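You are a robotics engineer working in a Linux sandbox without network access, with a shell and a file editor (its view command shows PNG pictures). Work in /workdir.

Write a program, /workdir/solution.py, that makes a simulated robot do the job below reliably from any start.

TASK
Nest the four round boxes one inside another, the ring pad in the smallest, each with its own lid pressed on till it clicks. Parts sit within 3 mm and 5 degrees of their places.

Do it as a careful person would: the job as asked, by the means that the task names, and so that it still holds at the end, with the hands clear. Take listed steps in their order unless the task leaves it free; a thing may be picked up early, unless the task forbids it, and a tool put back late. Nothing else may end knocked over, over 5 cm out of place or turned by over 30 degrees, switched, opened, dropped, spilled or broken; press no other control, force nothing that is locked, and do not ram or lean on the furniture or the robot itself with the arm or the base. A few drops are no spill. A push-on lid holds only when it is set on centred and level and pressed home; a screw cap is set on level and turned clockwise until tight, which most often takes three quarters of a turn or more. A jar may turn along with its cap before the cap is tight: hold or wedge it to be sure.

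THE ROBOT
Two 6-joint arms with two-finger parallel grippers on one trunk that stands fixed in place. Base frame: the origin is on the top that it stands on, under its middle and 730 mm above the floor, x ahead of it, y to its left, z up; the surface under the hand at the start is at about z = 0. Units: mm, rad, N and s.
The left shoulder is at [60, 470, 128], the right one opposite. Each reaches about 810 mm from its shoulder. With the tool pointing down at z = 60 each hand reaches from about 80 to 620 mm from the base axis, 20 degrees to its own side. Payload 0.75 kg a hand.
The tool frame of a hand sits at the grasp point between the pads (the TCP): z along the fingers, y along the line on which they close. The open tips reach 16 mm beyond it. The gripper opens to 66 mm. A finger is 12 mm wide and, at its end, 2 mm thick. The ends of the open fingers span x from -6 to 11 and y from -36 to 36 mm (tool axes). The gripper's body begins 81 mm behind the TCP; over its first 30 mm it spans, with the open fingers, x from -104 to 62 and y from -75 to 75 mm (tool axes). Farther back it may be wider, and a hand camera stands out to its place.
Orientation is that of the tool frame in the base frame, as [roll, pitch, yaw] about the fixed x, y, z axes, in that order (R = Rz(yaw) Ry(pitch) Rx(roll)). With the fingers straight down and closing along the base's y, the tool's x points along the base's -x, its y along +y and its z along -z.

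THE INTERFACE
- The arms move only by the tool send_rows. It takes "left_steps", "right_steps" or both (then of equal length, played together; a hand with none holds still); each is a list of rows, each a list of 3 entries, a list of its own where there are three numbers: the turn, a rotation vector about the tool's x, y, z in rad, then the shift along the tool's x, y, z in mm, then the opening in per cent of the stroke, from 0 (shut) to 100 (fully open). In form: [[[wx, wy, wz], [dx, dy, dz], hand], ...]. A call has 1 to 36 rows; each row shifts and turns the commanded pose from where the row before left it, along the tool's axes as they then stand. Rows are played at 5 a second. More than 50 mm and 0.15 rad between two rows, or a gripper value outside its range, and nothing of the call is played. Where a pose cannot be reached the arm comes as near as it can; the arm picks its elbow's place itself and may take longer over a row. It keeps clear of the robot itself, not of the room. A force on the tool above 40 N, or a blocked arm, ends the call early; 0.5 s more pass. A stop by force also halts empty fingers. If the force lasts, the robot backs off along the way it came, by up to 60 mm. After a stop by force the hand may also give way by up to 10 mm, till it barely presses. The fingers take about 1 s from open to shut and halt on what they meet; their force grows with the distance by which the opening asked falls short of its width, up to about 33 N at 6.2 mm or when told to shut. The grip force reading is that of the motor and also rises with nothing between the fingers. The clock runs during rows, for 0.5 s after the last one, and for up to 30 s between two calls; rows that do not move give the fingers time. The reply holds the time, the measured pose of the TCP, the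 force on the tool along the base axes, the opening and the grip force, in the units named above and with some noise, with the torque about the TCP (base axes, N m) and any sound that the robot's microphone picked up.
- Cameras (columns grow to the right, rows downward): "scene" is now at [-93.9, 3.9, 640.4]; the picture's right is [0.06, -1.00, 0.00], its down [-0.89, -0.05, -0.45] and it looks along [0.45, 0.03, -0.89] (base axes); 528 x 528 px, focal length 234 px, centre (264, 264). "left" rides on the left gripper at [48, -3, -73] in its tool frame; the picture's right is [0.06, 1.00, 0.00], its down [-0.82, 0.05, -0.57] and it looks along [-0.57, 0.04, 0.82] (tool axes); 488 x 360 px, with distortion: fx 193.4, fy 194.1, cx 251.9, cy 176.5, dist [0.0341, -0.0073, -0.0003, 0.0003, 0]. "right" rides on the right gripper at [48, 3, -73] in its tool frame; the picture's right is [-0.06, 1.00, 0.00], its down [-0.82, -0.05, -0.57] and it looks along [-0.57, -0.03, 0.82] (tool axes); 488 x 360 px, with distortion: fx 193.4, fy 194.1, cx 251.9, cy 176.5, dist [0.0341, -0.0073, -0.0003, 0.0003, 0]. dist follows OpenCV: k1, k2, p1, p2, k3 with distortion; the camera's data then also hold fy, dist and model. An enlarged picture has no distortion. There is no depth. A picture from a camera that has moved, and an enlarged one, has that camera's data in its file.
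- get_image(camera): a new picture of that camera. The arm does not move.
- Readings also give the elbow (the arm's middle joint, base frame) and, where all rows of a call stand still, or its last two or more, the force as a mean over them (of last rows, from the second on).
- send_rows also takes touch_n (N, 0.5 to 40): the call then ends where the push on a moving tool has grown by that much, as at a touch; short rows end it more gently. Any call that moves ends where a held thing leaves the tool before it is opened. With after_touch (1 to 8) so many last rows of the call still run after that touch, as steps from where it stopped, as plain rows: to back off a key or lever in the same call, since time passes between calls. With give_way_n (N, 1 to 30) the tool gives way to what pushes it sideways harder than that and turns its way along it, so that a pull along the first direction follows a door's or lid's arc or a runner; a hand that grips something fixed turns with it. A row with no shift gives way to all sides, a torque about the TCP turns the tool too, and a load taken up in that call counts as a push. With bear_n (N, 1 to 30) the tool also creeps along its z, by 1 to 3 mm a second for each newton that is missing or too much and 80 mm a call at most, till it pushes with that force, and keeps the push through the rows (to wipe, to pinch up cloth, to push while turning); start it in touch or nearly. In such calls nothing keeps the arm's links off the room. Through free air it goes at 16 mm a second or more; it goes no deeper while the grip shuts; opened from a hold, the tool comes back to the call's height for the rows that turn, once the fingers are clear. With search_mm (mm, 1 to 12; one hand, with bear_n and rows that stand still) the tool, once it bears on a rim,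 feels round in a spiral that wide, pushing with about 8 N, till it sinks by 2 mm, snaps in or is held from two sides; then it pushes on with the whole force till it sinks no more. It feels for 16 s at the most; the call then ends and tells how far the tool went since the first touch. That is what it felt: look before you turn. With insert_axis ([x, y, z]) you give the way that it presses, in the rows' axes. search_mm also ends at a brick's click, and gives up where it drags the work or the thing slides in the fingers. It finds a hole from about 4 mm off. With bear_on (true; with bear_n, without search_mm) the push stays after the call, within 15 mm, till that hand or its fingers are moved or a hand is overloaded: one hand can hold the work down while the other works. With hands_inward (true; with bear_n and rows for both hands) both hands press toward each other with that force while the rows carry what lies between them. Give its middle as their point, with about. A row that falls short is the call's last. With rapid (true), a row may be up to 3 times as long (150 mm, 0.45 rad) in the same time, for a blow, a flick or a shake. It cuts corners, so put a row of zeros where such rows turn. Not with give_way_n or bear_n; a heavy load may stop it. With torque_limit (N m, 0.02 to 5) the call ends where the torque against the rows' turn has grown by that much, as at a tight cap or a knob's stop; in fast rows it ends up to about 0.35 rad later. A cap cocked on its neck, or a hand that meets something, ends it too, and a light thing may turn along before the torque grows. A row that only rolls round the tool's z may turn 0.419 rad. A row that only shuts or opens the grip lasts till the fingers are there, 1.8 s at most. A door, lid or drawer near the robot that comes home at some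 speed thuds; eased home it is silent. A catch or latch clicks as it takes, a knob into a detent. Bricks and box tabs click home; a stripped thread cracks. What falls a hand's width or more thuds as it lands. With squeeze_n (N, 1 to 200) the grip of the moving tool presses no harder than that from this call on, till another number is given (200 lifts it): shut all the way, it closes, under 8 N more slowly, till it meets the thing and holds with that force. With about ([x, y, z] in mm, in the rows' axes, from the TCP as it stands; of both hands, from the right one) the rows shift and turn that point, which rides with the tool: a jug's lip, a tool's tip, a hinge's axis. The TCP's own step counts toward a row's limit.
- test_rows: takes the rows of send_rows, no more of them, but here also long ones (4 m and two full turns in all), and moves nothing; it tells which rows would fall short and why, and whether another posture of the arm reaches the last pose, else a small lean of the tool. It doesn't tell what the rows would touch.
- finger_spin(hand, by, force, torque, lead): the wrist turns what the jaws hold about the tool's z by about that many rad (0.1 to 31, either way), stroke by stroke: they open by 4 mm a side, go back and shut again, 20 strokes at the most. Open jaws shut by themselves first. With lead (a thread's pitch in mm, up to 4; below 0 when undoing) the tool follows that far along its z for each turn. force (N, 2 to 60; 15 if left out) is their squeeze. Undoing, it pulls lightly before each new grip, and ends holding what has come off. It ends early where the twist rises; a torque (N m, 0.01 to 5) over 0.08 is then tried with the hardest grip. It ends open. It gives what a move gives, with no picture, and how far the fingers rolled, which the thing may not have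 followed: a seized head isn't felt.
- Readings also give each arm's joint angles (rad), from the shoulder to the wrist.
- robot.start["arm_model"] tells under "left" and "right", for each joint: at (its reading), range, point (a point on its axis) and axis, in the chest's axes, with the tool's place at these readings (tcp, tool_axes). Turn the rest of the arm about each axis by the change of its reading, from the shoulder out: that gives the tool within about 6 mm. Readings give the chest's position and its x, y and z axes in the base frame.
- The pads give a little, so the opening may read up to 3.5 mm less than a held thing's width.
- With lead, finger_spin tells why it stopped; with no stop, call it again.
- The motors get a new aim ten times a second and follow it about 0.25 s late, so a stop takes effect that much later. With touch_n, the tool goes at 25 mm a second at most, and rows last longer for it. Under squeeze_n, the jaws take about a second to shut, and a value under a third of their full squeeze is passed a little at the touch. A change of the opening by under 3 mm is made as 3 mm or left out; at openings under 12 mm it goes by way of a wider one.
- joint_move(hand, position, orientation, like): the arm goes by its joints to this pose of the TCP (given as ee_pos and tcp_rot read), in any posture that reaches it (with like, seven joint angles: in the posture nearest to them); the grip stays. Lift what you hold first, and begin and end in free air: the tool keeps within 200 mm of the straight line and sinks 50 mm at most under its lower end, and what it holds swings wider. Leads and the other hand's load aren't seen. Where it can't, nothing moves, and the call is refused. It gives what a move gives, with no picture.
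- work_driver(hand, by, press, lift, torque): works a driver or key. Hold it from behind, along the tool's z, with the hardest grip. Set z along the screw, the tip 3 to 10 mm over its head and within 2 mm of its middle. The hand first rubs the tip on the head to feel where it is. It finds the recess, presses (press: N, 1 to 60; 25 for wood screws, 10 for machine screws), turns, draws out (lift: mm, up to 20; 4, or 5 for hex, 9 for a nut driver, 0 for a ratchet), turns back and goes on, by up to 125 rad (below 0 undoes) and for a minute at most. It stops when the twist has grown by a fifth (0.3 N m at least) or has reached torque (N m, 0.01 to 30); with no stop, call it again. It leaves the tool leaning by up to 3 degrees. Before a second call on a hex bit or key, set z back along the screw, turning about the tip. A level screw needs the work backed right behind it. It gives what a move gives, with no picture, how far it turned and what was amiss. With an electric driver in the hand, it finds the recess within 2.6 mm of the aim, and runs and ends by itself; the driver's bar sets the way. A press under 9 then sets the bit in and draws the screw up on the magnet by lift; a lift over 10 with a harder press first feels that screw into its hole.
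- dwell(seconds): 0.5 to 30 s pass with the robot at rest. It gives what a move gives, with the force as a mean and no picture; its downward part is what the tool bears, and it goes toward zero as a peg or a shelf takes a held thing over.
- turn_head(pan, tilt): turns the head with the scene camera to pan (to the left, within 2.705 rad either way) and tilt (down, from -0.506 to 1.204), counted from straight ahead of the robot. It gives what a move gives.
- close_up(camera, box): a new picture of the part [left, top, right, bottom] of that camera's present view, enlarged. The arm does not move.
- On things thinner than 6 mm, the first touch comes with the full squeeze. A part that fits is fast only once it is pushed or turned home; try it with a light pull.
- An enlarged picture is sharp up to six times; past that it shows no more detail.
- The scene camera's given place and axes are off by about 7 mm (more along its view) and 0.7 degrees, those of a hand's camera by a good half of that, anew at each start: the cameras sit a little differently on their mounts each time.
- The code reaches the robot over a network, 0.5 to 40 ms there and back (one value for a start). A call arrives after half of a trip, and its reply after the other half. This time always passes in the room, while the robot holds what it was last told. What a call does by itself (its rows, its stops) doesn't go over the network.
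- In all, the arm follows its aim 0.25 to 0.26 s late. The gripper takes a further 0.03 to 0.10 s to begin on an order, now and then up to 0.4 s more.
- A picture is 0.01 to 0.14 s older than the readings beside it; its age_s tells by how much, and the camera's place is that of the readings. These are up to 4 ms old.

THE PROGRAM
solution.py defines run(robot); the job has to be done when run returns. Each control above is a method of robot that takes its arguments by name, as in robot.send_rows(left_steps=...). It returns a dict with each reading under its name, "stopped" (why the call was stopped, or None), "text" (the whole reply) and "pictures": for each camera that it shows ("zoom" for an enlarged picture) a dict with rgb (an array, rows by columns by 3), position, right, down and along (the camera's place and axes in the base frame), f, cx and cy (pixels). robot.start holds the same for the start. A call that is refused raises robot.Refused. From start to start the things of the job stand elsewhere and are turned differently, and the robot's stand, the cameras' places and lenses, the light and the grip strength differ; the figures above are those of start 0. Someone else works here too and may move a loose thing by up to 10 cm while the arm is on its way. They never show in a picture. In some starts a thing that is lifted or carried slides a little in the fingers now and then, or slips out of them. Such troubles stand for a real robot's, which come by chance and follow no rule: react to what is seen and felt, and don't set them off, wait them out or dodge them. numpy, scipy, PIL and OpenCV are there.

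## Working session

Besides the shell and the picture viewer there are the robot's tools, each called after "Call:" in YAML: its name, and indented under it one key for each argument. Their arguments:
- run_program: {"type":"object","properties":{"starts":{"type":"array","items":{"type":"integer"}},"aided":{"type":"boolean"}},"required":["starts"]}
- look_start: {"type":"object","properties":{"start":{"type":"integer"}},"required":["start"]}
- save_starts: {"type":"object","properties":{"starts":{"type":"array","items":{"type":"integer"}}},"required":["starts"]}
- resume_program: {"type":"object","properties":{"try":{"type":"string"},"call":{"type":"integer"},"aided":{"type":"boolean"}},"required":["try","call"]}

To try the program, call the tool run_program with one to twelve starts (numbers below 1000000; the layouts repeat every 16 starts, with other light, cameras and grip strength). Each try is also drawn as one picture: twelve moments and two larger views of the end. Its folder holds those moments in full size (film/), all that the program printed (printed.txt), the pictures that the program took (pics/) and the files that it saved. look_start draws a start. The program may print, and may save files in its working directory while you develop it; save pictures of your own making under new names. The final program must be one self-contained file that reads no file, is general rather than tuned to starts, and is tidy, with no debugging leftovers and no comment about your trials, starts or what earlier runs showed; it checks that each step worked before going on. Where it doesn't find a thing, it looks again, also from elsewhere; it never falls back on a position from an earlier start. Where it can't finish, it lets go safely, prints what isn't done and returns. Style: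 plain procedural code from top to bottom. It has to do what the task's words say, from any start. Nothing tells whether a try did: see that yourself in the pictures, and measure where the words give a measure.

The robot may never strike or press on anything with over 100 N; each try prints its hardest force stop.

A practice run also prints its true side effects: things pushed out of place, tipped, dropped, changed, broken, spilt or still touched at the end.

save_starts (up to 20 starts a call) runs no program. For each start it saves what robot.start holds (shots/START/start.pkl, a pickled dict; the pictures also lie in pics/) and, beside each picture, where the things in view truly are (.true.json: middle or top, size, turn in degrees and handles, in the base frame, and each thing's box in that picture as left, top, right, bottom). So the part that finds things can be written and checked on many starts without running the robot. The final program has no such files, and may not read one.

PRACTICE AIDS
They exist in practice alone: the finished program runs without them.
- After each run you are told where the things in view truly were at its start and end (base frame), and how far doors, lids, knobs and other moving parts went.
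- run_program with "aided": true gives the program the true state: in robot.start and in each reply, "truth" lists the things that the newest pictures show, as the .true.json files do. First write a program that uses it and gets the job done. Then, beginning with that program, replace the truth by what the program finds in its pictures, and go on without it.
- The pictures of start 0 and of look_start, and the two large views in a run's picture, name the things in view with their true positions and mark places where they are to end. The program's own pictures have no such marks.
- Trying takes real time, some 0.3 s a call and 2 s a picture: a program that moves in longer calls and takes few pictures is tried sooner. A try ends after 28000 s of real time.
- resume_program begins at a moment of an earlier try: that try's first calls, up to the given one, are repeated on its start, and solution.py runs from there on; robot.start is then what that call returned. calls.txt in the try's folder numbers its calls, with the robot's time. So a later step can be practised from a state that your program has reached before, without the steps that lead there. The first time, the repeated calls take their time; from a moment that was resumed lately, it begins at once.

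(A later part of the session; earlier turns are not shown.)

```bash
cd /workdir && cat src/p1.py
```

```text
"""Nest four round boxes, the ring pad in the smallest, and press each lid on till it clicks.

One Kalman filter holds the poses of all parts, the pose of the scene camera and the errors of both arms.
Every picture updates it by the outlines of the parts. Lengths are in mm, angles in rad.
"""
from types import SimpleNamespace as Record

import cv2
import numpy as np
from scipy.linalg import block_diag
from scipy.spatial.transform import Rotation

UP = np.array([0.0, 0.0, 1.0])
BOARD = 9.0
BOARD_SIZE = np.array([320, 660])
FLOOR = 3.0
KNOB_R, KNOB_H = 8.0, 14.0
POST_R = 32.0
SMALL = 26.0
WOOD = np.array([1.0, 0.85, 0.6])
# Radius at the foot, radius at the top, inner radius, height.
SHAPES = {
    'teal box': (76.0, 75.75, 73.3, 95.35), 'pink box': (58.05, 57.75, 55.0, 72.3),
    'yellow box': (40.0, 39.6, 36.95, 49.2), 'purple box': (21.9, 21.7, 18.95, 25.75),
    'teal lid': (79.25, 79.35, 0, 22.25), 'pink lid': (61.15, 61.35, 0, 20.15),
    'yellow lid': (43.2, 43.45, 0, 17.0), 'purple lid': (24.95, 25.05, 0, 13.7),
    'grey pad': (17.65, 17.4, 0, 18.8)}
# Middle and spread of the hue in degrees, and the saturations between which the colour fades in.
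COLOURS = {'teal': (183, 35, 0.15, 0.40), 'pink': (-10, 28, 0.12, 0.25), 'yellow': (43, 30, 0.35, 0.55),
           'purple': (-78, 50, 0.08, 0.24), 'wood': (38, 18, 0.15, 0.22)}
JOINTS = [0, 1, 3, 4, 5, 6]
TIP = np.array([2.5, 0.0, 16.0])
WRIST = 216.0
REACH = 575.0
SHY = 9.0
LEANS = np.radians([0, 5, -5, 10, -10, 15, -15, 20, 25, 30, 35])
STROKE = 66.0
# Doubt about an arm: joint zeros, sag, base shift and turn, tool shift and turn, and what holds only nearby.
ARM_DOUBT = np.repeat([0.035, 0.015, 7.0, 0.01, 1.0, 0.008, 0.25, 0.001], [6, 4, 3, 3, 3, 3, 3, 3])


# ---------------------------------------------------------------- geometry

def turn(vector):
    return cv2.Rodrigues(np.array(vector, float))[0]


def turn_vector(matrix):
    return Rotation.from_matrix(matrix).as_rotvec()


def length(v):
    return np.linalg.norm(v, axis=-1)


def unit(v):
    return v / np.maximum(length(v), 1e-12)[..., None]


def level(v):
    return v * [1, 1, 0]


def angle_between(a, b):
    return np.arctan2(length(np.cross(a, b)), a @ b)


def turn_onto(a, b):
    return turn(unit(np.cross(a, b)) * angle_between(a, b))


def cross_matrix(v):
    return np.array([[0, -v[2], v[1]], [v[2], 0, -v[0]], [-v[1], v[0], 0]])


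def nearest_rotation(columns):
    u, _, vt = np.linalg.svd(np.array(columns, float).T)
    return u @ vt


def ramp(x, low, high):
    return np.clip((x - low) / (high - low), 0, 1)


def aim(bearing, lean=0.0):
    """Tool axes with the fingers pointing down and leaning towards the bearing."""
    return turn(bearing * UP) @ turn([0, -lean, 0]) @ np.diag([-1.0, 1.0, -1.0])


def twist_at(p, axes):
    """Turns shifts along the axes and turns about them at p into a motion about the origin."""
    twist = np.zeros((6, 6))
    twist[:3, :3] = twist[3:, 3:] = axes
    twist[:3, 3:] = cross_matrix(p) @ axes
    return twist


def finger_points(gap, side, taper=0.37, last=84):
    """Edges of a finger, from the point midway between the tips, in tool axes."""
    back = np.arange(0, last + 1, 7.0)
    inner = [np.c_[x * np.minimum(5 + 0.37 * back, 29), side * (gap / 2 + 0.1 * back), -back] for x in (-1, 1)]
    outer = [np.c_[x * np.minimum(5 + taper * back, 29), side * (gap / 2 + np.minimum(1 + 0.42 * back, 26)), -back]
             for x in (-1, 1)]
    return np.vstack(inner + outer)


def body_points():
    """The gripper's rail, camera and camera mount, from the point midway between the tips."""
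    rail = [(x, y, z) for x in (-33, 0, 33) for y in np.linspace(-75, 75, 7) for z in (-84, -120)]
    cameras = [(x, y, z) for x, low in ((60, -86), (-70, -95), (-106, -95)) for y in (-24, 0, 24) for z in (low, -150)]
    return np.array(rail + cameras, float)


# ---------------------------------------------------------------- the arms' model

def read_pose(hand, q):
    """The TCP, the tool's axes, and the joints' axes and places, as the motors tell them."""
    R, shift, axes, points = np.eye(3), np.zeros(3), [], []
    for axis, point, angle in zip(hand.axes, hand.points, q - hand.at):
        axes.append(R @ axis)
        points.append(R @ point + shift)
        step = turn(axis * angle)
        shift = R @ (point - step @ point) + shift
        R = R @ step
    return R @ hand.tcp + shift, R @ hand.tool, np.array(axes), np.array(points)


def weight_levers(hand, q):
    p, _, axes, points = read_pose(hand, q)
    return np.cross(axes[1:5], np.array([points[4], points[4], p, p]) - points[1:5])[:, 2] / 400


def true_pose(hand, q):
    """Like read_pose, but for the point between the fingertips and with the arm's errors as far as known."""
    e = hand.errors
    p, R, axes, points = read_pose(hand, q + e[:6] + np.r_[0, e[6:10] * weight_levers(hand, q), 0])
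    base = turn(e[13:16])
    shift = hand.shoulder - base @ hand.shoulder + e[10:13]
    return (base @ (p + R @ (TIP + e[16:19])) + shift + e[22:25], turn(e[25:28]) @ base @ R @ turn(e[19:22]),
            axes @ base.T, points @ base.T + shift)


def jacobian(p, axes, points):
    return np.vstack([np.cross(axes, p - points).T, axes.T])


def solve(pose_of, hand, p, R, q):
    """Joint angles near q that give this pose."""
    for _ in range(40):
        p_now, R_now, axes, points = pose_of(hand, q)
        step = np.linalg.solve(jacobian(p_now, axes, points), np.r_[p - p_now, turn_vector(R @ R_now.T)])
        q = q + step / max(1, np.abs(step).max() / 0.3)
        q[2] = max(q[2], 0.06)
        if np.abs(step).max() < 2e-5:
            break
    return q


# ---------------------------------------------------------------- the filter

def new_slot(world, doubt):
    start = len(world.state)
    world.state = np.r_[world.state, np.zeros(len(doubt))]
    world.cov = block_diag(world.cov, np.diag(np.square(doubt)))
    return slice(start, len(world.state))


def loosen(world, thing, doubt):
    """Forget how well the thing's pose was known."""
    world.cov[thing.slot, :] = world.cov[:, thing.slot] = 0
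    world.cov[thing.slot, thing.slot] = np.diag(np.square(doubt))


def put(world, thing, p, R, doubt, holder=None):
    """Give a thing a new pose, from now on at rest or fixed to the holder."""
    if holder is not None:
        p, R = holder.R.T @ (p - holder.p), holder.R.T @ R
    thing.holder, thing.base = holder, R
    world.state[thing.slot] = np.r_[p, 0, 0, 0]
    loosen(world, thing, doubt)
    refresh(world)


def pin(world, thing, entry, value, doubt):
    """Tell the filter one entry of a thing's pose."""
    i = thing.slot.start + entry
    gain = world.cov[:, i] / (world.cov[i, i] + doubt ** 2)
    world.state = world.state + gain * (value - world.state[i])
    world.cov = world.cov - np.outer(gain, world.cov[i])
    refresh(world)


def refresh(world):
    """Work out every pose from the filter's state, and how it changes with the state."""
    for hand in world.hands:
        hand.errors = world.state[hand.slot]
        hand.p, hand.R, axes, hand.joints = true_pose(hand, hand.q)
        joints = jacobian(np.zeros(3), axes, hand.joints)
        hand.twist = np.zeros((6, len(world.state)))
        hand.twist[:, hand.slot] = np.hstack([joints, joints[:, 1:5] * weight_levers(hand, hand.q),
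                                              twist_at(hand.shoulder, np.eye(3)), twist_at(hand.p, hand.R),
                                              twist_at(hand.p, np.eye(3))])
        hand.eye.p, hand.eye.R = hand.p + hand.R @ hand.mount.p, hand.R @ hand.mount.R
        hand.eye.twist = hand.twist
    for thing in [world.eye, *world.parts.values()]:
        state, holder = world.state[thing.slot], thing.holder
        thing.p, thing.R = state[:3].copy(), turn(state[3:]) @ thing.base
        thing.twist = np.zeros((6, len(world.state)))
        if holder is not None:
            thing.p, thing.R = holder.p + holder.R @ thing.p, holder.R @ thing.R
            thing.twist += holder.twist
        thing.twist[:, thing.slot] = twist_at(thing.p, np.eye(3) if holder is None else holder.R)


def new_part(world, name):
    colour, kind = name.split()
    r, top, inner, h = SHAPES[name]
    return Record(name=name, colour=colour, kind=kind, r=r, top=top, inner=inner, h=h, under=0.0, known=False,
                  placed=False, heart=np.zeros(3), not_at=[], holder=None, base=np.eye(3),
                  slot=new_slot(world, np.ones(6)))


def new_hand(world, name):
    start = world.robot.start
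    model, chest = start['arm_model'][name], np.array(start['chest position'])
    points = np.array(model['point'])[JOINTS] + chest
    p = np.array(start[name + '_ee_pos'])
    R = Rotation.from_euler('xyz', start[name + '_tcp_rot']).as_matrix()
    eye = given_eye(start['pictures'][name])
    return Record(name=name, axes=unit(np.array(model['axis'])[JOINTS]), points=points, shoulder=points[1],
                  at=np.array(model['at'])[JOINTS], q=np.array(model['at'])[JOINTS],
                  tcp=np.array(model['tcp']) + chest, tool=nearest_rotation(model['tool_axes']),
                  mount=Record(p=R.T @ (eye.p - p) - TIP, R=R.T @ eye.R), eye=Record(name=name),
                  slot=new_slot(world, ARM_DOUBT), opening=STROKE, gap=STROKE, load=None, grasp=None, parked=True,
                  ready=False, friction=new_friction())


def new_world(robot):
    world = Record(robot=robot, state=np.zeros(0), cov=np.zeros((0, 0)), clicked=False, repeats=0)
    world.gains = {name: white_balance(picture) for name, picture in robot.start['pictures'].items()}
    world.hands = [new_hand(world, name) for name in ('left', 'right')]
    world.parts = {name: new_part(world, name) for name in SHAPES}
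    world.eye = Record(name='scene', slot=new_slot(world, np.ones(6)))
    eye = given_eye(robot.start['pictures']['scene'])
    put(world, world.eye, eye.p, eye.R, [6, 6, 7, 0.01, 0.01, 0.01])
    return world


def known_parts(world):
    return [part for part in world.parts.values() if part.known]


def names(parts):
    return [part.name for part in parts]


def floor_of(box):
    return box.p + FLOOR * UP


def rim_of(box):
    return box.p + box.h * UP


def tilt_of(part):
    return angle_between(part.R[:, 2], UP)


def apart(a, b):
    return length(level(a - b))


def is_inside(part, box):
    return part.r < box.inner and apart(part.p, box.p) < box.inner - part.r + 4 and part.holder is None


def container_of(world, part):
    boxes = [box for box in known_parts(world) if is_inside(part, box)]
    return min(boxes, key=lambda box: box.r, default=None)


def with_contents(world, part):
    return [part] + [other for other in known_parts(world) if is_inside(other, part)]


def jostle(world, part, doubt):
    """Allow for a part having slid, with all that stands in it."""
    for axis in (0, 1):
        rows = [other.slot.start + axis for other in with_contents(world, part)]
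        world.cov[np.ix_(rows, rows)] += doubt ** 2


def overhang(world, p):
    """How far a place lies beyond the board's nearest edge, and which way that edge faces."""
    off = (p - world.board)[:2]
    beyond = np.abs(off) - BOARD_SIZE / 2
    return beyond.max(), np.eye(3)[beyond.argmax()] * np.sign(off[beyond.argmax()])


def stands_flat(world, part):
    """Tell whether the part stands level on the board, beside it or in a box, and if so let the filter know."""
    box = container_of(world, part)
    ground = BOARD if overhang(world, part.p)[0] < part.r / 2 else 0.0
    height = part.under + (ground if box is None else floor_of(box)[2])
    if part.holder is None and abs(part.p[2] - height) > 0.5: trace('   dz', part.name, part.p[2] - height, tilt_of(part))
    if part.holder is not None or tilt_of(part) > min(0.07, 2.5 / part.r) or abs(part.p[2] - height) > 2.8:
        return False
    for entry, value, doubt in zip((2, 3, 4), (height, *turn_vector(part.base.T)), (0.1, 0.001, 0.001)):
        pin(world, part, entry, value, doubt)
    return True


# ---------------------------------------------------------------- pictures

def given_eye(picture):
    return Record(p=np.array(picture['position'], float),
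                  R=nearest_rotation([picture['right'], picture['down'], picture['along']]))


def hue_and_saturation(rgb):
    a = rgb[..., 0] - (rgb[..., 1] + rgb[..., 2]) / 2
    b = (rgb[..., 1] - rgb[..., 2]) * 0.866
    return np.degrees(np.arctan2(b, a)), np.hypot(a, b) / (rgb.max(-1) + 12)


def white_balance(picture):
    """Gains that give the wooden board in front of the robot its usual colour."""
    view = new_view(picture, given_eye(picture))
    pixels = project(view, np.mgrid[150:430:4.0, -300:300:4.0, BOARD:BOARD + 1].reshape(3, -1).T)
    pixels = pixels[np.all((pixels > 0) & (pixels < view.rgb.shape[1::-1]), axis=1)]
    rgb = sample(cv2.GaussianBlur(view.rgb, (0, 0), 1), pixels[None])[0]
    hue, saturation = hue_and_saturation(rgb)
    wood = rgb[(hue > 18) & (hue < 58) & (saturation > 0.14) & (saturation < 0.54) & (rgb[:, 0] > 70)]
    gain = WOOD / np.median(wood / wood[:, :1], axis=0) if len(wood) > 100 else np.ones(3)
    return (gain / gain.mean()).astype(np.float32)


def likeness(rgb, colour):
    hue, saturation = hue_and_saturation(rgb)
    if colour == 'grey':
        warm = np.maximum(ramp(np.abs(hue - 40), 85, 45), ramp(saturation, 0.12, 0.07))
        return ramp(saturation, 0.28, 0.21) * warm * ramp(rgb.max(-1), 45, 70)
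    middle, spread, low, high = COLOURS[colour]
    off = np.abs((hue - middle + 180) % 360 - 180)
    return ramp(off, 1.3 * spread, 0.6 * spread) * ramp(saturation, low, high)


def new_view(picture, eye, gain=1.0):
    dist = picture.get('dist')
    return Record(eye=eye, rgb=cv2.GaussianBlur(picture['rgb'].astype(np.float32), (0, 0), 0.6) * gain,
                  f=np.array([picture['f'], picture.get('fy', picture['f'])]),
                  centre=np.array([picture['cx'], picture['cy']]) - 0.5,
                  dist=np.zeros(5) if dist is None else np.array(dist))


def project(view, points):
    local = (points - view.eye.p) @ view.eye.R
    xy = local[..., :2] / np.maximum(local[..., 2:], 1.0)
    k1, k2, p1, p2, _ = view.dist
    x, y = xy[..., 0], xy[..., 1]
    rr = np.minimum(x * x + y * y, 3.5)
    radial = 1 + k1 * rr + k2 * rr * rr
    bent = np.stack([x * radial + 2 * p1 * x * y + p2 * (rr + 2 * x * x),
                     y * radial + p1 * (rr + 2 * y * y) + 2 * p2 * x * y], -1)
    return bent * view.f + view.centre


def sample(image, pixels):
    pixels = pixels.astype(np.float32)
    return cv2.remap(image, pixels[..., 0], pixels[..., 1], cv2.INTER_LINEAR, borderMode=cv2.BORDER_REPLICATE)


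def fill_hull(mask, pixels):
    corners = cv2.convexHull(np.round(pixels.clip(-5000, 5000) * 16).astype(np.int32))
    cv2.fillConvexPoly(mask, corners, 255, cv2.LINE_AA, 4)


def robot_mask(world, view):
    """Where the robot itself, or the picture's border, hides the scene."""
    mask = np.zeros(view.rgb.shape[:2], np.uint8)
< truncated lines 381-449 >
...   pieces.append((flank, axis + 0 * flank, 0 * flank - normal, 'plain'))
    sort = np.concatenate([np.full(len(piece[0]), piece[3]) for piece in pieces])
    return [np.concatenate([piece[i] for piece in pieces]) for i in range(3)] + [sort]


def hidden_by(part, eye, points, knob_only=False, margin=1.0):
    """Which points lie behind the part, as seen from the eye."""
    start = (points - part.p) @ part.R
    step = (eye.p - part.p) @ part.R - start
    solids = [] if knob_only else [(part.r + margin, -part.under, part.h + margin)]
    if part.kind == 'lid':
        solids.append((KNOB_R + margin, part.h, part.h + KNOB_H + margin))
    hidden = np.zeros(len(points), bool)
    rise = np.where(np.abs(step[:, 2]) < 1e-6, 1e-6, step[:, 2])
    for radius, low, high in solids:
        t0, t1 = np.sort(np.clip([(low - start[:, 2]) / rise, (high - start[:, 2]) / rise], 0, 1), axis=0)
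        nearest = np.clip(-np.sum(start[:, :2] * step[:, :2], 1) / (length(step[:, :2]) ** 2 + 1e-9), t0, t1)
        least, first, last = [length(start[:, :2] + t[:, None] * step[:, :2]) for t in (nearest, t0, t1)]
        hit = (t1 > t0) & (least < radius)
        hidden |= hit & (np.maximum(first, last) > part.inner - margin) if part.kind == 'box' else hit
    return hidden


def find_edges(view, part, others, reach):
    """Look for the part's edges within reach (mm) of where they should be."""
    scale = view.f[0] / max((part.p + part.h * part.R[:, 2] - view.eye.p) @ view.eye.R[:, 2], 60)
    reach = round(float(np.clip(reach * scale, 2, 40)))
    points, along, inward, sort = outline(part, view.eye)
    pixels = project(view, points)
    keep = sample(view.hidden, pixels[None])[0] < 0.1
    for other in others:
        if keep.any():
            keep &= ~hidden_by(other, view.eye, points, other is part)
    if not keep.any():
        return None
    points, along, inward, sort, pixels = points[keep], along[keep], inward[keep], sort[keep], pixels[keep]
    tangent = unit(project(view, points + 0.1 * along) - pixels)
    normal = tangent[:, ::-1] * [1, -1]
    normal *= -np.sign(np.sum(normal * (project(view, points + 0.1 * inward) - pixels), 1))[:, None]
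    slope = np.stack([np.sum(normal * (project(view, points + 0.1 * e) - pixels), 1) for e in np.eye(3)], 1) / 0.1
    trim = round(max(3.5, 2.5 + 1.2 * scale) * 2)
    steps = np.arange(-2 * reach - 8, 2 * reach + trim + 2) / 2
    line = pixels[:, None] + steps[:, None] * normal[:, None]
    strips = [sample(view.rgb, line + k * tangent[:, None]) for k in (-1.5, 0, 1.5)]
    profile = sum(strips) / 3
    like = likeness(profile, part.colour)
    change = np.pad(length(profile[:, 2:] - profile[:, :-2]) / (profile[:, 1:-1].mean(2) + 30), ((0, 0), (1, 1)))
    inside = np.max([np.roll(like, k, 1) for k in (2, 3, 5)], axis=0)
    outside = np.minimum(np.roll(like, -3, 1), np.roll(like, -5, 1))
    if part.kind == 'pad':
        brightness = profile.mean(2) + 1
        outside *= ramp(np.roll(brightness, -4, 1) / np.roll(brightness, 4, 1), 0.5, 0.75)
    shaded = np.maximum(like, ramp(profile.max(2), 50, 30))
    both_sides = np.minimum(np.roll(like, 6, 1), np.roll(shaded, -trim, 1))
    drop = np.where(sort[:, None] == 'trim', both_sides, inside - outside)
    strength = cv2.blur(change, (3, 1)) * (sample(view.hidden, line) < 0.5)
    best = (drop.clip(0) * strength * (np.abs(steps) <= reach) / (1 + (steps / reach) ** 2)).argmax(1)
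    rows = np.arange(len(best))
    # The two edges of a rim that looks thin blur into one, so its middle is measured.
    width = (part.top - part.inner) * np.abs(np.sum(slope * inward, 1))
    thin = (sort == 'rim') & (width < 3.6)
    span = np.arange(-10, 5)
    window = rows[:, None], (best[:, None] + span).clip(0, len(steps) - 1)
    counts = span >= -4 - 2 * np.where(thin, width, 0)[:, None]
    weight = counts * change[window] ** np.where(thin, 1, 2)[:, None]
    offset = np.sum(weight * steps[window[1]], 1) / (weight.sum(1) + 1e-9) + thin * width / 2
    across = length(strips[0] - strips[2]) / 3 / (profile.mean(2) + 30)
    good = (drop[rows, best] > 0.35) & (strength[rows, best] > 0.03)
    good &= np.sum(counts * across[window], 1) < 0.55 * np.sum(counts * change[window], 1)
    faint = thin | (like[:, np.abs(steps) <= 3].min(1) > 0.5) & (part.kind != 'pad')
    motion = np.hstack([slope, np.cross(points, slope)])[good] @ (part.twist - view.eye.twist)
    return Record(part=part, expected=np.sum(good | ~faint), motion=motion, offset=offset[good],
                  reach=np.full(good.sum(), reach), tolerance=max(1.0, 0.35 * scale),
                  view=view, pixels=pixels[good], normal=normal[good],  # trace(
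                  noise=np.hypot(1.0 + thin[good], 0.7 * length(slope[good])))


def fit(world, views, parts, reaches):
    """Update the filter till the parts' outlines meet the edges. Notes for each part how many of them do."""
    prior, stiffness = world.state.copy(), np.linalg.inv(world.cov)
    for reach in reaches:
        found = [find_edges(view, part, known_parts(world), reach) for view in views for part in parts]
        found = [edges for edges in found if edges is not None]
        motion = np.vstack([np.zeros((0, len(prior)))] + [edges.motion for edges in found])
        offset, noise, widest = [np.concatenate([[]] + [getattr(edges, key) for edges in found])
                                 for key in ('offset', 'noise', 'reach')]
        step = np.zeros(len(prior))
        for share in np.geomspace(1, 0.15, 6):
            scale = np.maximum(share * widest, 0.5 * noise)
            weight = 1 / (noise * (1 + ((offset - motion @ step) / scale) ** 2)) ** 2
            information = motion.T @ (motion * weight[:, None]) + stiffness
            step = np.linalg.solve(information, motion.T @ (weight * offset) - stiffness @ (world.state - prior))
        world.state = world.state + step
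        refresh(world)
    cov = np.linalg.inv(information)
    world.cov = (cov + cov.T) / 2
    for part in parts:
        own = [edges for edges in found if edges.part is part]
        part.expected = sum(edges.expected for edges in own)
        part.met = sum(np.sum(np.abs(edges.offset - edges.motion @ step) < edges.tolerance) for edges in own)
    trace_fit(world, views, parts, found, step)


# ---------------------------------------------------------------- finding things

def find_board(views):
    """The middle of the board: the place at which its outline best parts wood from what lies around it."""
    grid = np.mgrid[0:660:2.0, -500:500:2.0, BOARD:BOARD + 1][..., 0].transpose(1, 2, 0)
    wood = np.max([sample(likeness(view.rgb, 'wood') * (1 - view.hidden), project(view, grid)) for view in views], 0)
    less, even, more = [cv2.boxFilter(wood, -1, (BOARD_SIZE[::-1] // 2 + band).tolist(), normalize=False,
                                      borderType=cv2.BORDER_CONSTANT) for band in (-12, 0, 12)]
    return grid.reshape(-1, 3)[(2 * even - less - more).argmax()]


def template(part, towards):
    """For feet seen from these directions: points that have the part's colour, and points that have not."""
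    def ring(radius, height, half_angle, count, side=1):
        angle = np.linspace(-half_angle, half_angle, count)
        return np.c_[side * radius * np.cos(angle), radius * np.sin(angle), np.full(count, height)]
    plain = [ring(part.r + 5, 0, 1.3, 8), ring(part.r + 5, part.h, 1.3, 8, -1)]
    if part.kind == 'box':
        coloured = [ring(part.r, share * part.h, 1.2, 7) for share in (0.2, 0.5, 0.8)]
        coloured.append(ring(part.r - 1.5, part.h, 1.4, 5, -1))
        plain += [ring(0.7 * part.r, part.h, 2.8, 9), ring(0.3 * part.r, part.h, 2.4, 4)]
    else:
        coloured = [ring(0.85 * part.r, part.h, 2.9, 14), ring(0.55 * part.r, part.h, 2.0, 6),
                    ring(part.r, part.h / 2, 1.2, 5)]
    axes = np.stack([towards, np.cross(UP, towards), UP + 0 * towards], 1)
    return np.vstack(coloured) @ axes, np.vstack(plain) @ axes


def colour_layers(world, view, part):
    """For each pixel: how much it looks like the part, and how much it tells. What others cover tells nothing."""
    like, clear = likeness(view.rgb, part.colour), 1 - view.hidden
    for other in known_parts(world):
        if other is not part and np.all((around(other, 1) - view.eye.p) @ view.eye.R[:, 2] > 10):
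            covered = np.zeros(like.shape, np.uint8)
            fill_hull(covered, project(view, around(other, 1)))
            told_apart = other.colour != part.colour and part.kind != 'pad'
            clear = np.minimum(clear, np.where(covered > 0, like * told_apart, 1))
    return np.dstack([like * clear, clear]).astype(np.float32)


def rate_places(view, layers, part, feet):
    """How much the view looks as if the part stood at each of these places."""
    patches = cv2.dilate((layers[..., 0] > 0.5).astype(np.uint8), np.ones((25, 25)))
    pixels = project(view, feet + part.h / 2 * UP)
    near = (sample(patches, pixels[:, None])[:, 0] > 0) | (part.kind == 'box')
    rating = np.zeros(len(feet))
    if near.any():
        for points, sign in zip(template(part, unit(level(view.eye.p - feet[near]))), (1, -1)):
            seen = sample(layers, project(view, feet[near, None] + points))
            rating[near] += sign * seen[..., 0].sum(1) / (seen[..., 1].sum(1) + 2)
    if part.kind == 'box':
        # A box that leans towards the camera shows nothing but its rim.
        for left, top, width, height, _ in cv2.connectedComponentsWithStats(patches)[2][1:]:
            off = length(pixels - [left + width / 2, top + height / 2])
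            if min(width, height) > 45 and off.min() < 10:
                rating[off.argmin()] = max(rating[off.argmin()], 0.55)
    return rating


def candidates(world, views, part):
    """The likeliest places of a part: on the table, or in a box that has room for it."""
    feet = np.mgrid[40:660:5.0, -520:520:5.0, BOARD:BOARD + 1].reshape(3, -1).T
    others = [other for other in known_parts(world) if other is not part]
    for other in others:
        inside = apart(feet, other.p) < other.inner - part.r
        feet[inside, 2] = floor_of(other)[2]
        feet = feet[inside | (apart(feet, other.p) > other.r + part.r - 12)]
    for stand, radius in [(0 * UP, POST_R + 20)] + [(hand.shoulder, 80) for hand in world.hands]:
        feet = feet[apart(feet, stand) > radius + part.r]
    rating = np.max([rate_places(view, colour_layers(world, view, part), part, feet) for view in views], axis=0)
    for place in part.not_at:
        rating[apart(feet, place) < 0.6 * part.r] *= 0.6
    places = []
    while len(places) < 6 and rating.max() > 0.2:
        places.append(feet[rating.argmax()])
        trace('    cand', part.name, places[-1], rating.max())
        rating[apart(feet, places[-1]) < 0.6 * part.r] = 0
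    return places + [floor_of(box) for box in others if part.kind != 'pad' and box.inner > part.r
                     and not any(is_inside(other, box) for other in others)]


def is_seen(part):
    return part.met >= max(25, 0.45 * part.expected)


def is_missed(part):
    return part.expected >= 40 and part.met < 0.35 * part.expected


def ways_to_rest(world, part, place):
    """The likely ways: foot, turn, doubt about the tilt, favour, and the least and most overhang that suits each."""
    ways = [(place, 0 * UP, doubt, favour, -np.inf, 0 if place[2] == BOARD else np.inf)
            for doubt, favour in ((0.004, 1.1), (0.12, 1.0))]
    beyond, outwards = overhang(world, place)
    if place[2] == BOARD and beyond > -15:
        ways += [(place - 0.2 * BOARD * UP, 0.8 * BOARD / part.r * np.cross(UP, outwards), 0.06, 1.05, 0, part.r),
                 (level(place), 0 * UP, 0.004, 1.1, part.r, np.inf)]
    return ways


def search(world, views, part, places):
    """Find a part anew near one of these places, and tell whether that worked."""
    saved, best = (world.state.copy(), world.cov.copy(), part.holder, part.base, part.known), None
    for place in places:
        for foot, tilt, doubt, favour, least, most in ways_to_rest(world, part, place):
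            world.state, world.cov, part.known = saved[0].copy(), saved[1].copy(), True
            put(world, part, foot + part.under * turn(tilt)[:, 2], turn(tilt), [40, 40, 2.5, doubt, doubt, 0.001])
            fit(world, views, [part], (20, 15, 10, 7, 4, 2, 1, 0))
            beyond = overhang(world, part.p)[0]
            score = favour * part.met * (1 - 0.3 * ramp(max(least - beyond, beyond - most), 2, 8))
            trace('    way', part.name, part.p, (part.R[:2, 2] * 1000).round(), '%d/%d' % (part.met, part.expected), 'beyond', beyond, 'score', score)
            if is_seen(part) and (best is None or score > best[0]):
                best = score, part.met, part.expected, world.state, world.cov, part.base
        if best is not None and best[1] > 0.7 * best[2] > 30:
            break
    if best is None:
        world.state, world.cov, part.holder, part.base, part.known = saved
    else:
        _, part.met, part.expected, world.state, world.cov, part.base = best
    refresh(world)
    return best is not None


def observe(world, views, reach=4):
    """Update everything from the views. Gives the parts that are not where they were thought to be."""
    reaches = [*np.geomspace(reach, 0.8, int(reach ** 0.5) + 2), 0]
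    parts = known_parts(world)
    for part in parts:
        world.cov[part.slot, part.slot] += np.diag(np.square([0.05] * 3 + [0.0005] * 3))
    state, cov = world.state.copy(), world.cov.copy()
    fit(world, views, parts, reaches)
    missed = [part for part in parts if is_missed(part)]
    if missed:
        world.state, world.cov = state, cov
        refresh(world)
        fit(world, views, [part for part in parts if part.name not in names(missed)], reaches)
    for part in filter(is_seen, parts):
        stands_flat(world, part)
    return missed


def forget(world, part):
    """Mark a part and what stands in it as to be found anew."""
    part.not_at = part.not_at[-1:] + [part.p]
    for other in with_contents(world, part):
        other.known = other.placed = False


def search_all(world, views):
    for part in world.parts.values():
        if not part.known and search(world, views, part, candidates(world, views, part)):
            stands_flat(world, part)
            world.board = find_board(world.views)


def survey(world):
    """Check the whole table with the scene camera, and search for what has moved or is not yet found."""
    world.views = [take(world, world.eye, np.array([(x, side * y, 0) for x in (80, 560) for y in (-15, 440)]))
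                   for side in (1, -1)]
    world.board = find_board(world.views)
    trace('   board', world.board)
    for part in observe(world, world.views):
        if part.holder is None and container_of(world, part) is None:
            trace('MISSED', part.name, part.met, part.expected)
            forget(world, part)
    search_all(world, world.views)
```

```bash
cd /workdir && sed -n 378,452p src/p1.py; cat src/p2.py
```

```text
def robot_mask(world, view):
    """Where the robot itself, or the picture's border, hides the scene."""
    mask = np.zeros(view.rgb.shape[:2], np.uint8)
    cube = np.array([(x, y, z) for x in (-1, 1) for y in (-1, 1) for z in (-1, 1)])
    for hand in world.hands:
        own = view.eye is hand.eye
        solids = [finger_points(hand.gap, side, 0.2, 70 if own else 84) @ hand.R.T + hand.p for side in (-1, 1)]
        if not own:
            wrist, elbow = hand.joints[4], hand.joints[2]
            solids += [body_points() @ hand.R.T + hand.p, np.vstack([wrist + 25 * cube, elbow + 25 * cube]),
                       np.vstack([wrist + 30 * cube, hand.p - 130 * hand.R[:, 2] + 30 * cube])]
        for points in solids:
            if own or np.all((points - view.eye.p) @ view.eye.R[:, 2] > 10):
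                fill_hull(mask, project(view, points))
    mask[[0, -1]] = mask[:, [0, -1]] = 255
    return cv2.dilate(mask, np.ones((9, 9))).astype(np.float32) / 255


def take(world, eye, points=None):
    """A new view from this eye, enlarged to the part of it that shows the points."""
    whole = new_view(world.robot.start['pictures'][eye.name], eye)
    size = np.array(whole.rgb.shape[1::-1])
    share = 1.0
    if points is not None:
        pixels = project(whole, points).clip(0, size)
        share = max(np.max((np.ptp(pixels, axis=0) + 6) / size), 1 / 6 if eye is world.eye else 0.4)
    if share > 0.7:
        picture = world.robot.get_image(camera=eye.name)['pictures'][eye.name]
    else:
        corner = np.clip((pixels.min(0) + pixels.max(0) - share * size) / 2, 0, (1 - share) * size)
        box = np.r_[corner, corner + share * size].round().astype(int).tolist()
        picture = world.robot.close_up(camera=eye.name, box=box)['pictures']['zoom']
    view = new_view(picture, eye, world.gains[eye.name])
    view.hidden = robot_mask(world, view)
    return view


def around(part, margin):
    """Points that enclose a part."""
    angle = np.arange(12) * np.pi / 6
    ring = np.c_[np.cos(angle), np.sin(angle), 0 * angle] * (part.r + margin)
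    return np.vstack([ring - margin / 2 * UP, ring + (part.h + margin / 2) * UP]) @ part.R.T + part.p


# ---------------------------------------------------------------- outlines

def outline(part, eye, count=120):
    """Visible edge points, their directions, steps towards the coloured side, and the sort of each edge."""
    axis = part.R[:, 2]
    angle = np.linspace(0, 2 * np.pi, count, endpoint=False)
    out = np.outer(np.cos(angle), part.R[:, 0]) + np.outer(np.sin(angle), part.R[:, 1])
    along = np.cross(axis, out)
    facing = np.sum(out * unit(eye.p - part.p - part.r * out), axis=1)
    top = part.p + part.h * axis
    back, front = facing < -0.02, facing > 0.05
    pieces = [(top + part.top * out[back], along[back], -out[back], 'rim' if part.inner else 'plain')]
    if not part.under:
        pieces.append((part.p + part.r * out[front], along[front], axis + 0 * out[front], 'plain'))
    if part.kind == 'box':
        pieces += [(top + part.inner * out[half], along[half], out[half], sort)
                   for half, sort in ((~front, 'rim'), (front, 'plain'))]
    if part.kind == 'lid':
        pieces.append((top + part.top * out[front], along[front], -out[front], 'trim'))
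    sight = eye.p - part.p
    sight = sight - axis * (sight @ axis)
    if length(sight) > 1.2 * part.r:
        heights = np.linspace(0.1, 0.9, max(3, int(part.h / part.r * count / 9)))[:, None] * part.h
        cos = part.r / length(sight)
        for side in (-1, 1):
            normal = cos * unit(sight) + side * np.sqrt(1 - cos * cos) * np.cross(axis, unit(sight))
            flank = part.p + part.r * normal + heights * axis
            pieces.append((flank, axis + 0 * flank, 0 * flank - normal, 'plain'))
    sort = np.concatenate([np.full(len(piece[0]), piece[3]) for piece in pieces])
    return [np.concatenate([piece[i] for piece in pieces]) for i in range(3)] + [sort]



# ---------------------------------------------------------------- moving

def new_friction():
    """A joint rests short of its command by an offset, a share of its load, and a band in the way it came."""
    lag = np.array([[0, 0, 2.2], [5.5, -25, 16.3], [-5.2, 0, 6.5], [0, 0, 2.4], [0, 0, 4.1], [0, 0, 2.0]]) / 1000
    return Record(lag=lag, cov=np.array([np.diag(0.2 * np.abs(row) + [0.001, 0, 0]) ** 2 for row in lag]))


def lag_terms(hand, q, way):
    load = np.r_[1, abs(weight_levers(hand, q)[0]), 1, 1, 1, 1]
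    return np.c_[np.ones(6), load, load * way]


def command_for(hand, q, way):
    return q + np.sum(hand.friction.lag * lag_terms(hand, q, way), axis=1)


def learn_friction(hand, goal, way):
    friction = hand.friction
    for j, row in enumerate(lag_terms(hand, goal, way)):
        friction.cov[j] += np.diag([0.0005, 0, 0.0002]) ** 2
        if way[j]:
            gain = friction.cov[j] @ row / (row @ friction.cov[j] @ row + 0.0028 ** 2)
            friction.lag[j] += gain * np.clip(goal[j] - hand.q[j], -0.01, 0.01)
            friction.cov[j] -= np.outer(gain, row @ friction.cov[j])


def note(world, reply):
    """Take in a reply's readings."""
    for hand in world.hands:
        R = Rotation.from_euler('xyz', reply[hand.name + '_tcp_rot']).as_matrix()
        q = solve(read_pose, hand, np.array(reply[hand.name + '_ee_pos']), R,
                  np.array(reply[hand.name + '_joint angles'])[JOINTS])
        keep = 0.85 * np.exp(-length(q - hand.q) / 0.4)
        nearby = slice(hand.slot.stop - 6, hand.slot.stop)
        world.state[nearby] *= keep
        world.cov[nearby, :] *= keep
        world.cov[:, nearby] *= keep
        world.cov[nearby, nearby] += np.diag(ARM_DOUBT[-6:] ** 2) * (1 - keep ** 2)
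        hand.q, hand.gap = q, reply[hand.name + '_finger_gap']
        hand.force = np.array(reply[hand.name + '_ft_force'])
    heard = ' '.join(line for line in reply['text'].lower().splitlines() if line.startswith('heard'))
    world.clicked |= 'snap' in heard or 'click' in heard
    refresh(world)


def lose_load(world, hand):
    part, hand.load = hand.load, None
    put(world, part, part.p, np.eye(3), np.ones(6))
    part.known = False


def play(world, hand, commands, **options):
    """Command these joint angles, one set a row."""
    rows = []
    for q in commands:
        p, R = read_pose(hand, q)[:2]
        shift, spin = p - hand.command.p, turn_vector(R @ hand.command.R.T)
        count = int(max(length(shift) / 48, length(spin) / 0.14)) + 1
        for i in range(count):
            axes = turn(spin * i / count) @ hand.command.R
            rows.append([(spin @ axes / count).tolist(), (shift @ axes / count).tolist(), hand.opening / STROKE * 100])
        hand.command = Record(p=p, R=R, q=q)
    hand.parked = False
    for first in range(0, len(rows), 36):
        reply = world.robot.send_rows(**{hand.name + '_steps': rows[first:first + 36]}, **options)
        note(world, reply)
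        why = reply['stopped'] or ('out of reach' in reply['text'] and 'a pose is out of reach')
        if why:
            p, R = read_pose(hand, hand.q)[:2]
            hand.command = Record(p=p, R=R, q=hand.q)
            if hand.load is not None and 'left the tool' in why:
                lose_load(world, hand)
            raise RuntimeError(f'the {hand.name} arm was stopped: {why}')


def follow(world, hand, path, learn=True):
    """Move the joints along the path, leading each by its friction, and leave them at ease."""
    start, turning_point, way = hand.q, hand.q.copy(), np.zeros(6)
    commands = []
    for q in path:
        moving = np.abs(q - turning_point) > 0.0004
        way = np.where(moving, np.sign(q - turning_point), way)
        turning_point = np.where(moving, q, turning_point)
        if not commands:
            commands.append(command_for(hand, start, 0.7 * way))
        commands.append(command_for(hand, q, way))
    play(world, hand, commands + commands[-1:] * 2 + [command_for(hand, path[-1], 0.2 * way)])
    trace_move(world, hand, start, path[-1], way, commands[-1], learn)
    if learn:
        learn_friction(hand, path[-1], way)


def straight(hand, p, R, speed, start=None):
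    """Joint angles along a straight line, one set a row, easing in and out."""
    q = hand.q if start is None else start
    p0, R0 = true_pose(hand, q)[:2]
    spin = turn_vector(R @ R0.T)
    count = int(max(length(p - p0), 250 * length(spin)) / (0.2 * speed) * 1.3) + 2
    path = []
    for t in np.linspace(0, 1, count + 1)[1:]:
        t -= 0.8 * np.sin(2 * np.pi * t) / (2 * np.pi) * (0.4 if t < 0.5 else 1)
        q = solve(true_pose, hand, p0 + t * (p - p0), turn(t * spin) @ R0, q)
        path.append(q)
    return path


def move(world, hand, p, R, speed=60, learn=True):
    follow(world, hand, straight(hand, p, R, speed), learn)


def set_opening(world, hand, opening, **options):
    hand.opening = opening
    play(world, hand, [hand.command.q] * 3, **options)


def bearing_of(hand, p):
    return np.arctan2(*(p - hand.shoulder)[1::-1])


def stretch(hand, p, R):
    return length(p - WRIST * R[:, 2] - hand.shoulder)


def within_reach(hand, p, R):
    """The tool's axes, leaning outwards as far as it takes to reach p."""
    outwards = turn(0.01 * np.cross(unit(level(p - hand.shoulder)), UP))
    for _ in range(90):
        if stretch(hand, p, R) <= REACH:
            break
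        R = outwards @ R
    return R


def safe_height(world, hand):
    """How high the fingertips must be for hand and load to pass over everything."""
    top = max([BOARD] + [part.p[2] + part.h + (KNOB_H if part.kind == 'lid' else 0)
                         for part in known_parts(world) if part.holder is None])
    if hand.load is None:
        return max(top + 35, 140)
    return top + 22 + hand.load.under + np.max((hand.p - hand.load.p) @ hand.load.R[:, 2])


def travel(world, hand, p, R):
    """Go up, across and down to a pose."""
    height = safe_height(world, hand)
    speed = 200 if hand.load is None else 130
    path = [hand.q]
    if hand.p[2] < height - 3:
        above = level(hand.p) + height * UP
        path += straight(hand, above, within_reach(hand, above, hand.R), speed * 0.7)
    above = level(p) + max(height, p[2]) * UP
    bearing = bearing_of(hand, above)
    roll = turn_vector(aim(bearing).T @ turn_onto(R[:, 2], -UP) @ R)[2]
    mirror = hand.axes[0, 2]
    start, guess = path[-1], np.array([mirror * bearing, 0.2, 1.3, 0, 1.6, mirror * roll])
    end = solve(true_pose, hand, above, within_reach(hand, above, R), guess)
    count = int(np.max(np.abs(end - start) * [550, 450, 350, 250, 250, 250]) / (0.2 * speed)) + 3
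    for t in (1 - np.cos(np.linspace(0, np.pi, count + 1)[1:])) / 2:
        q = start + t * (end - start)
        p_now, R_now = true_pose(hand, q)[:2]
        if p_now[2] < height - 4:
            p_now[2] = height - 4
            q = solve(true_pose, hand, p_now, within_reach(hand, p_now, R_now), q)
        path.append(q)
    if p[2] < height - 1:
        path += straight(hand, p, R, speed * 0.6, path[-1])
    follow(world, hand, path)


def rest_place(hand):
    return hand.shoulder * [1, 1, 0] + [270, -0.04 * hand.shoulder[1], 200]


def park(world, hand):
    """Take a hand out of the way."""
    if not hand.parked:
        travel(world, hand, rest_place(hand) - 16 * UP, aim(0))
        hand.parked = True


def reach_out(world, hand, p, R):
    """Travel to a pose, with the other hand out of the way."""
    for other in world.hands:
        if other is not hand:
            park(world, other)
    travel(world, hand, p, R)


def take_command(world, hand, p):
    """Go to a pose by the joints; that also makes the commanded pose known."""
    R = aim(bearing_of(hand, p))
    note(world, world.robot.joint_move(hand=hand.name, position=p.tolist(), like=np.insert(hand.q, 2, 0).tolist(),
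                                       orientation=Rotation.from_matrix(R).as_euler('xyz').tolist()))
    hand.command = Record(p=p, R=R, q=solve(read_pose, hand, p, R, hand.q))


def find_fingertips(world, hand):
    """Place the hand's camera by where it sees the corners of the fingertips."""
    for opening, inwards in ((42, 0), (27, 0.25), (52, 0.5), (34, -0.3)):
        take_command(world, hand, rest_place(hand) - [0, inwards * hand.shoulder[1], 0])
        set_opening(world, hand, opening)
        view = new_view(world.robot.close_up(camera=hand.name, box=[150, 70, 350, 218])['pictures']['zoom'], hand.mount)
        rgb = cv2.GaussianBlur(view.rgb, (0, 0), 1.0)
        bright = rgb.max(2)
        between = (np.median(bright[:120]) + np.median(bright[-50:, :60])) / 2
        dark = ((bright < between) & (np.ptp(rgb, axis=2) < 0.25 * bright + 5)).astype(np.float32)
        rays, misfit = [], 0
        for side in (-1, 1):
            corner = project(view, np.array([5, side * hand.gap / 2, 0]))
            wedge = np.zeros((41, 41), np.uint8)
            fill_hull(wedge, project(view, finger_points(hand.gap, side, 0.2, 28)) - corner + 20)
            match = cv2.matchTemplate(dark, wedge.astype(np.float32) / 255, cv2.TM_SQDIFF) / wedge.size
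            left, top = np.maximum(corner - 85, 0).astype(int)
            least, _, at, _ = cv2.minMaxLoc(match[top:top + 130, left:left + 130])
            ray = hand.mount.R @ np.r_[(np.add(at, [left + 20, top + 20]) - view.centre) / view.f, 1]
            rays.append(ray / ray[2])
            misfit = max(misfit, least)
        skew, span, _ = rays[1] - rays[0]
        place = [5, 0, 0] - np.mean(rays, axis=0) * (hand.gap + 0.35) / span
        trace('tips', hand.name, misfit, skew / span, place - hand.mount.p)
        if misfit < 0.08 and abs(skew / span) < 0.03 and length(place - hand.mount.p) < 18:
            hand.mount.p, hand.parked = place, inwards <= 0
            refresh(world)
            return
    raise RuntimeError(f'the {hand.name} camera does not show the fingertips')
```

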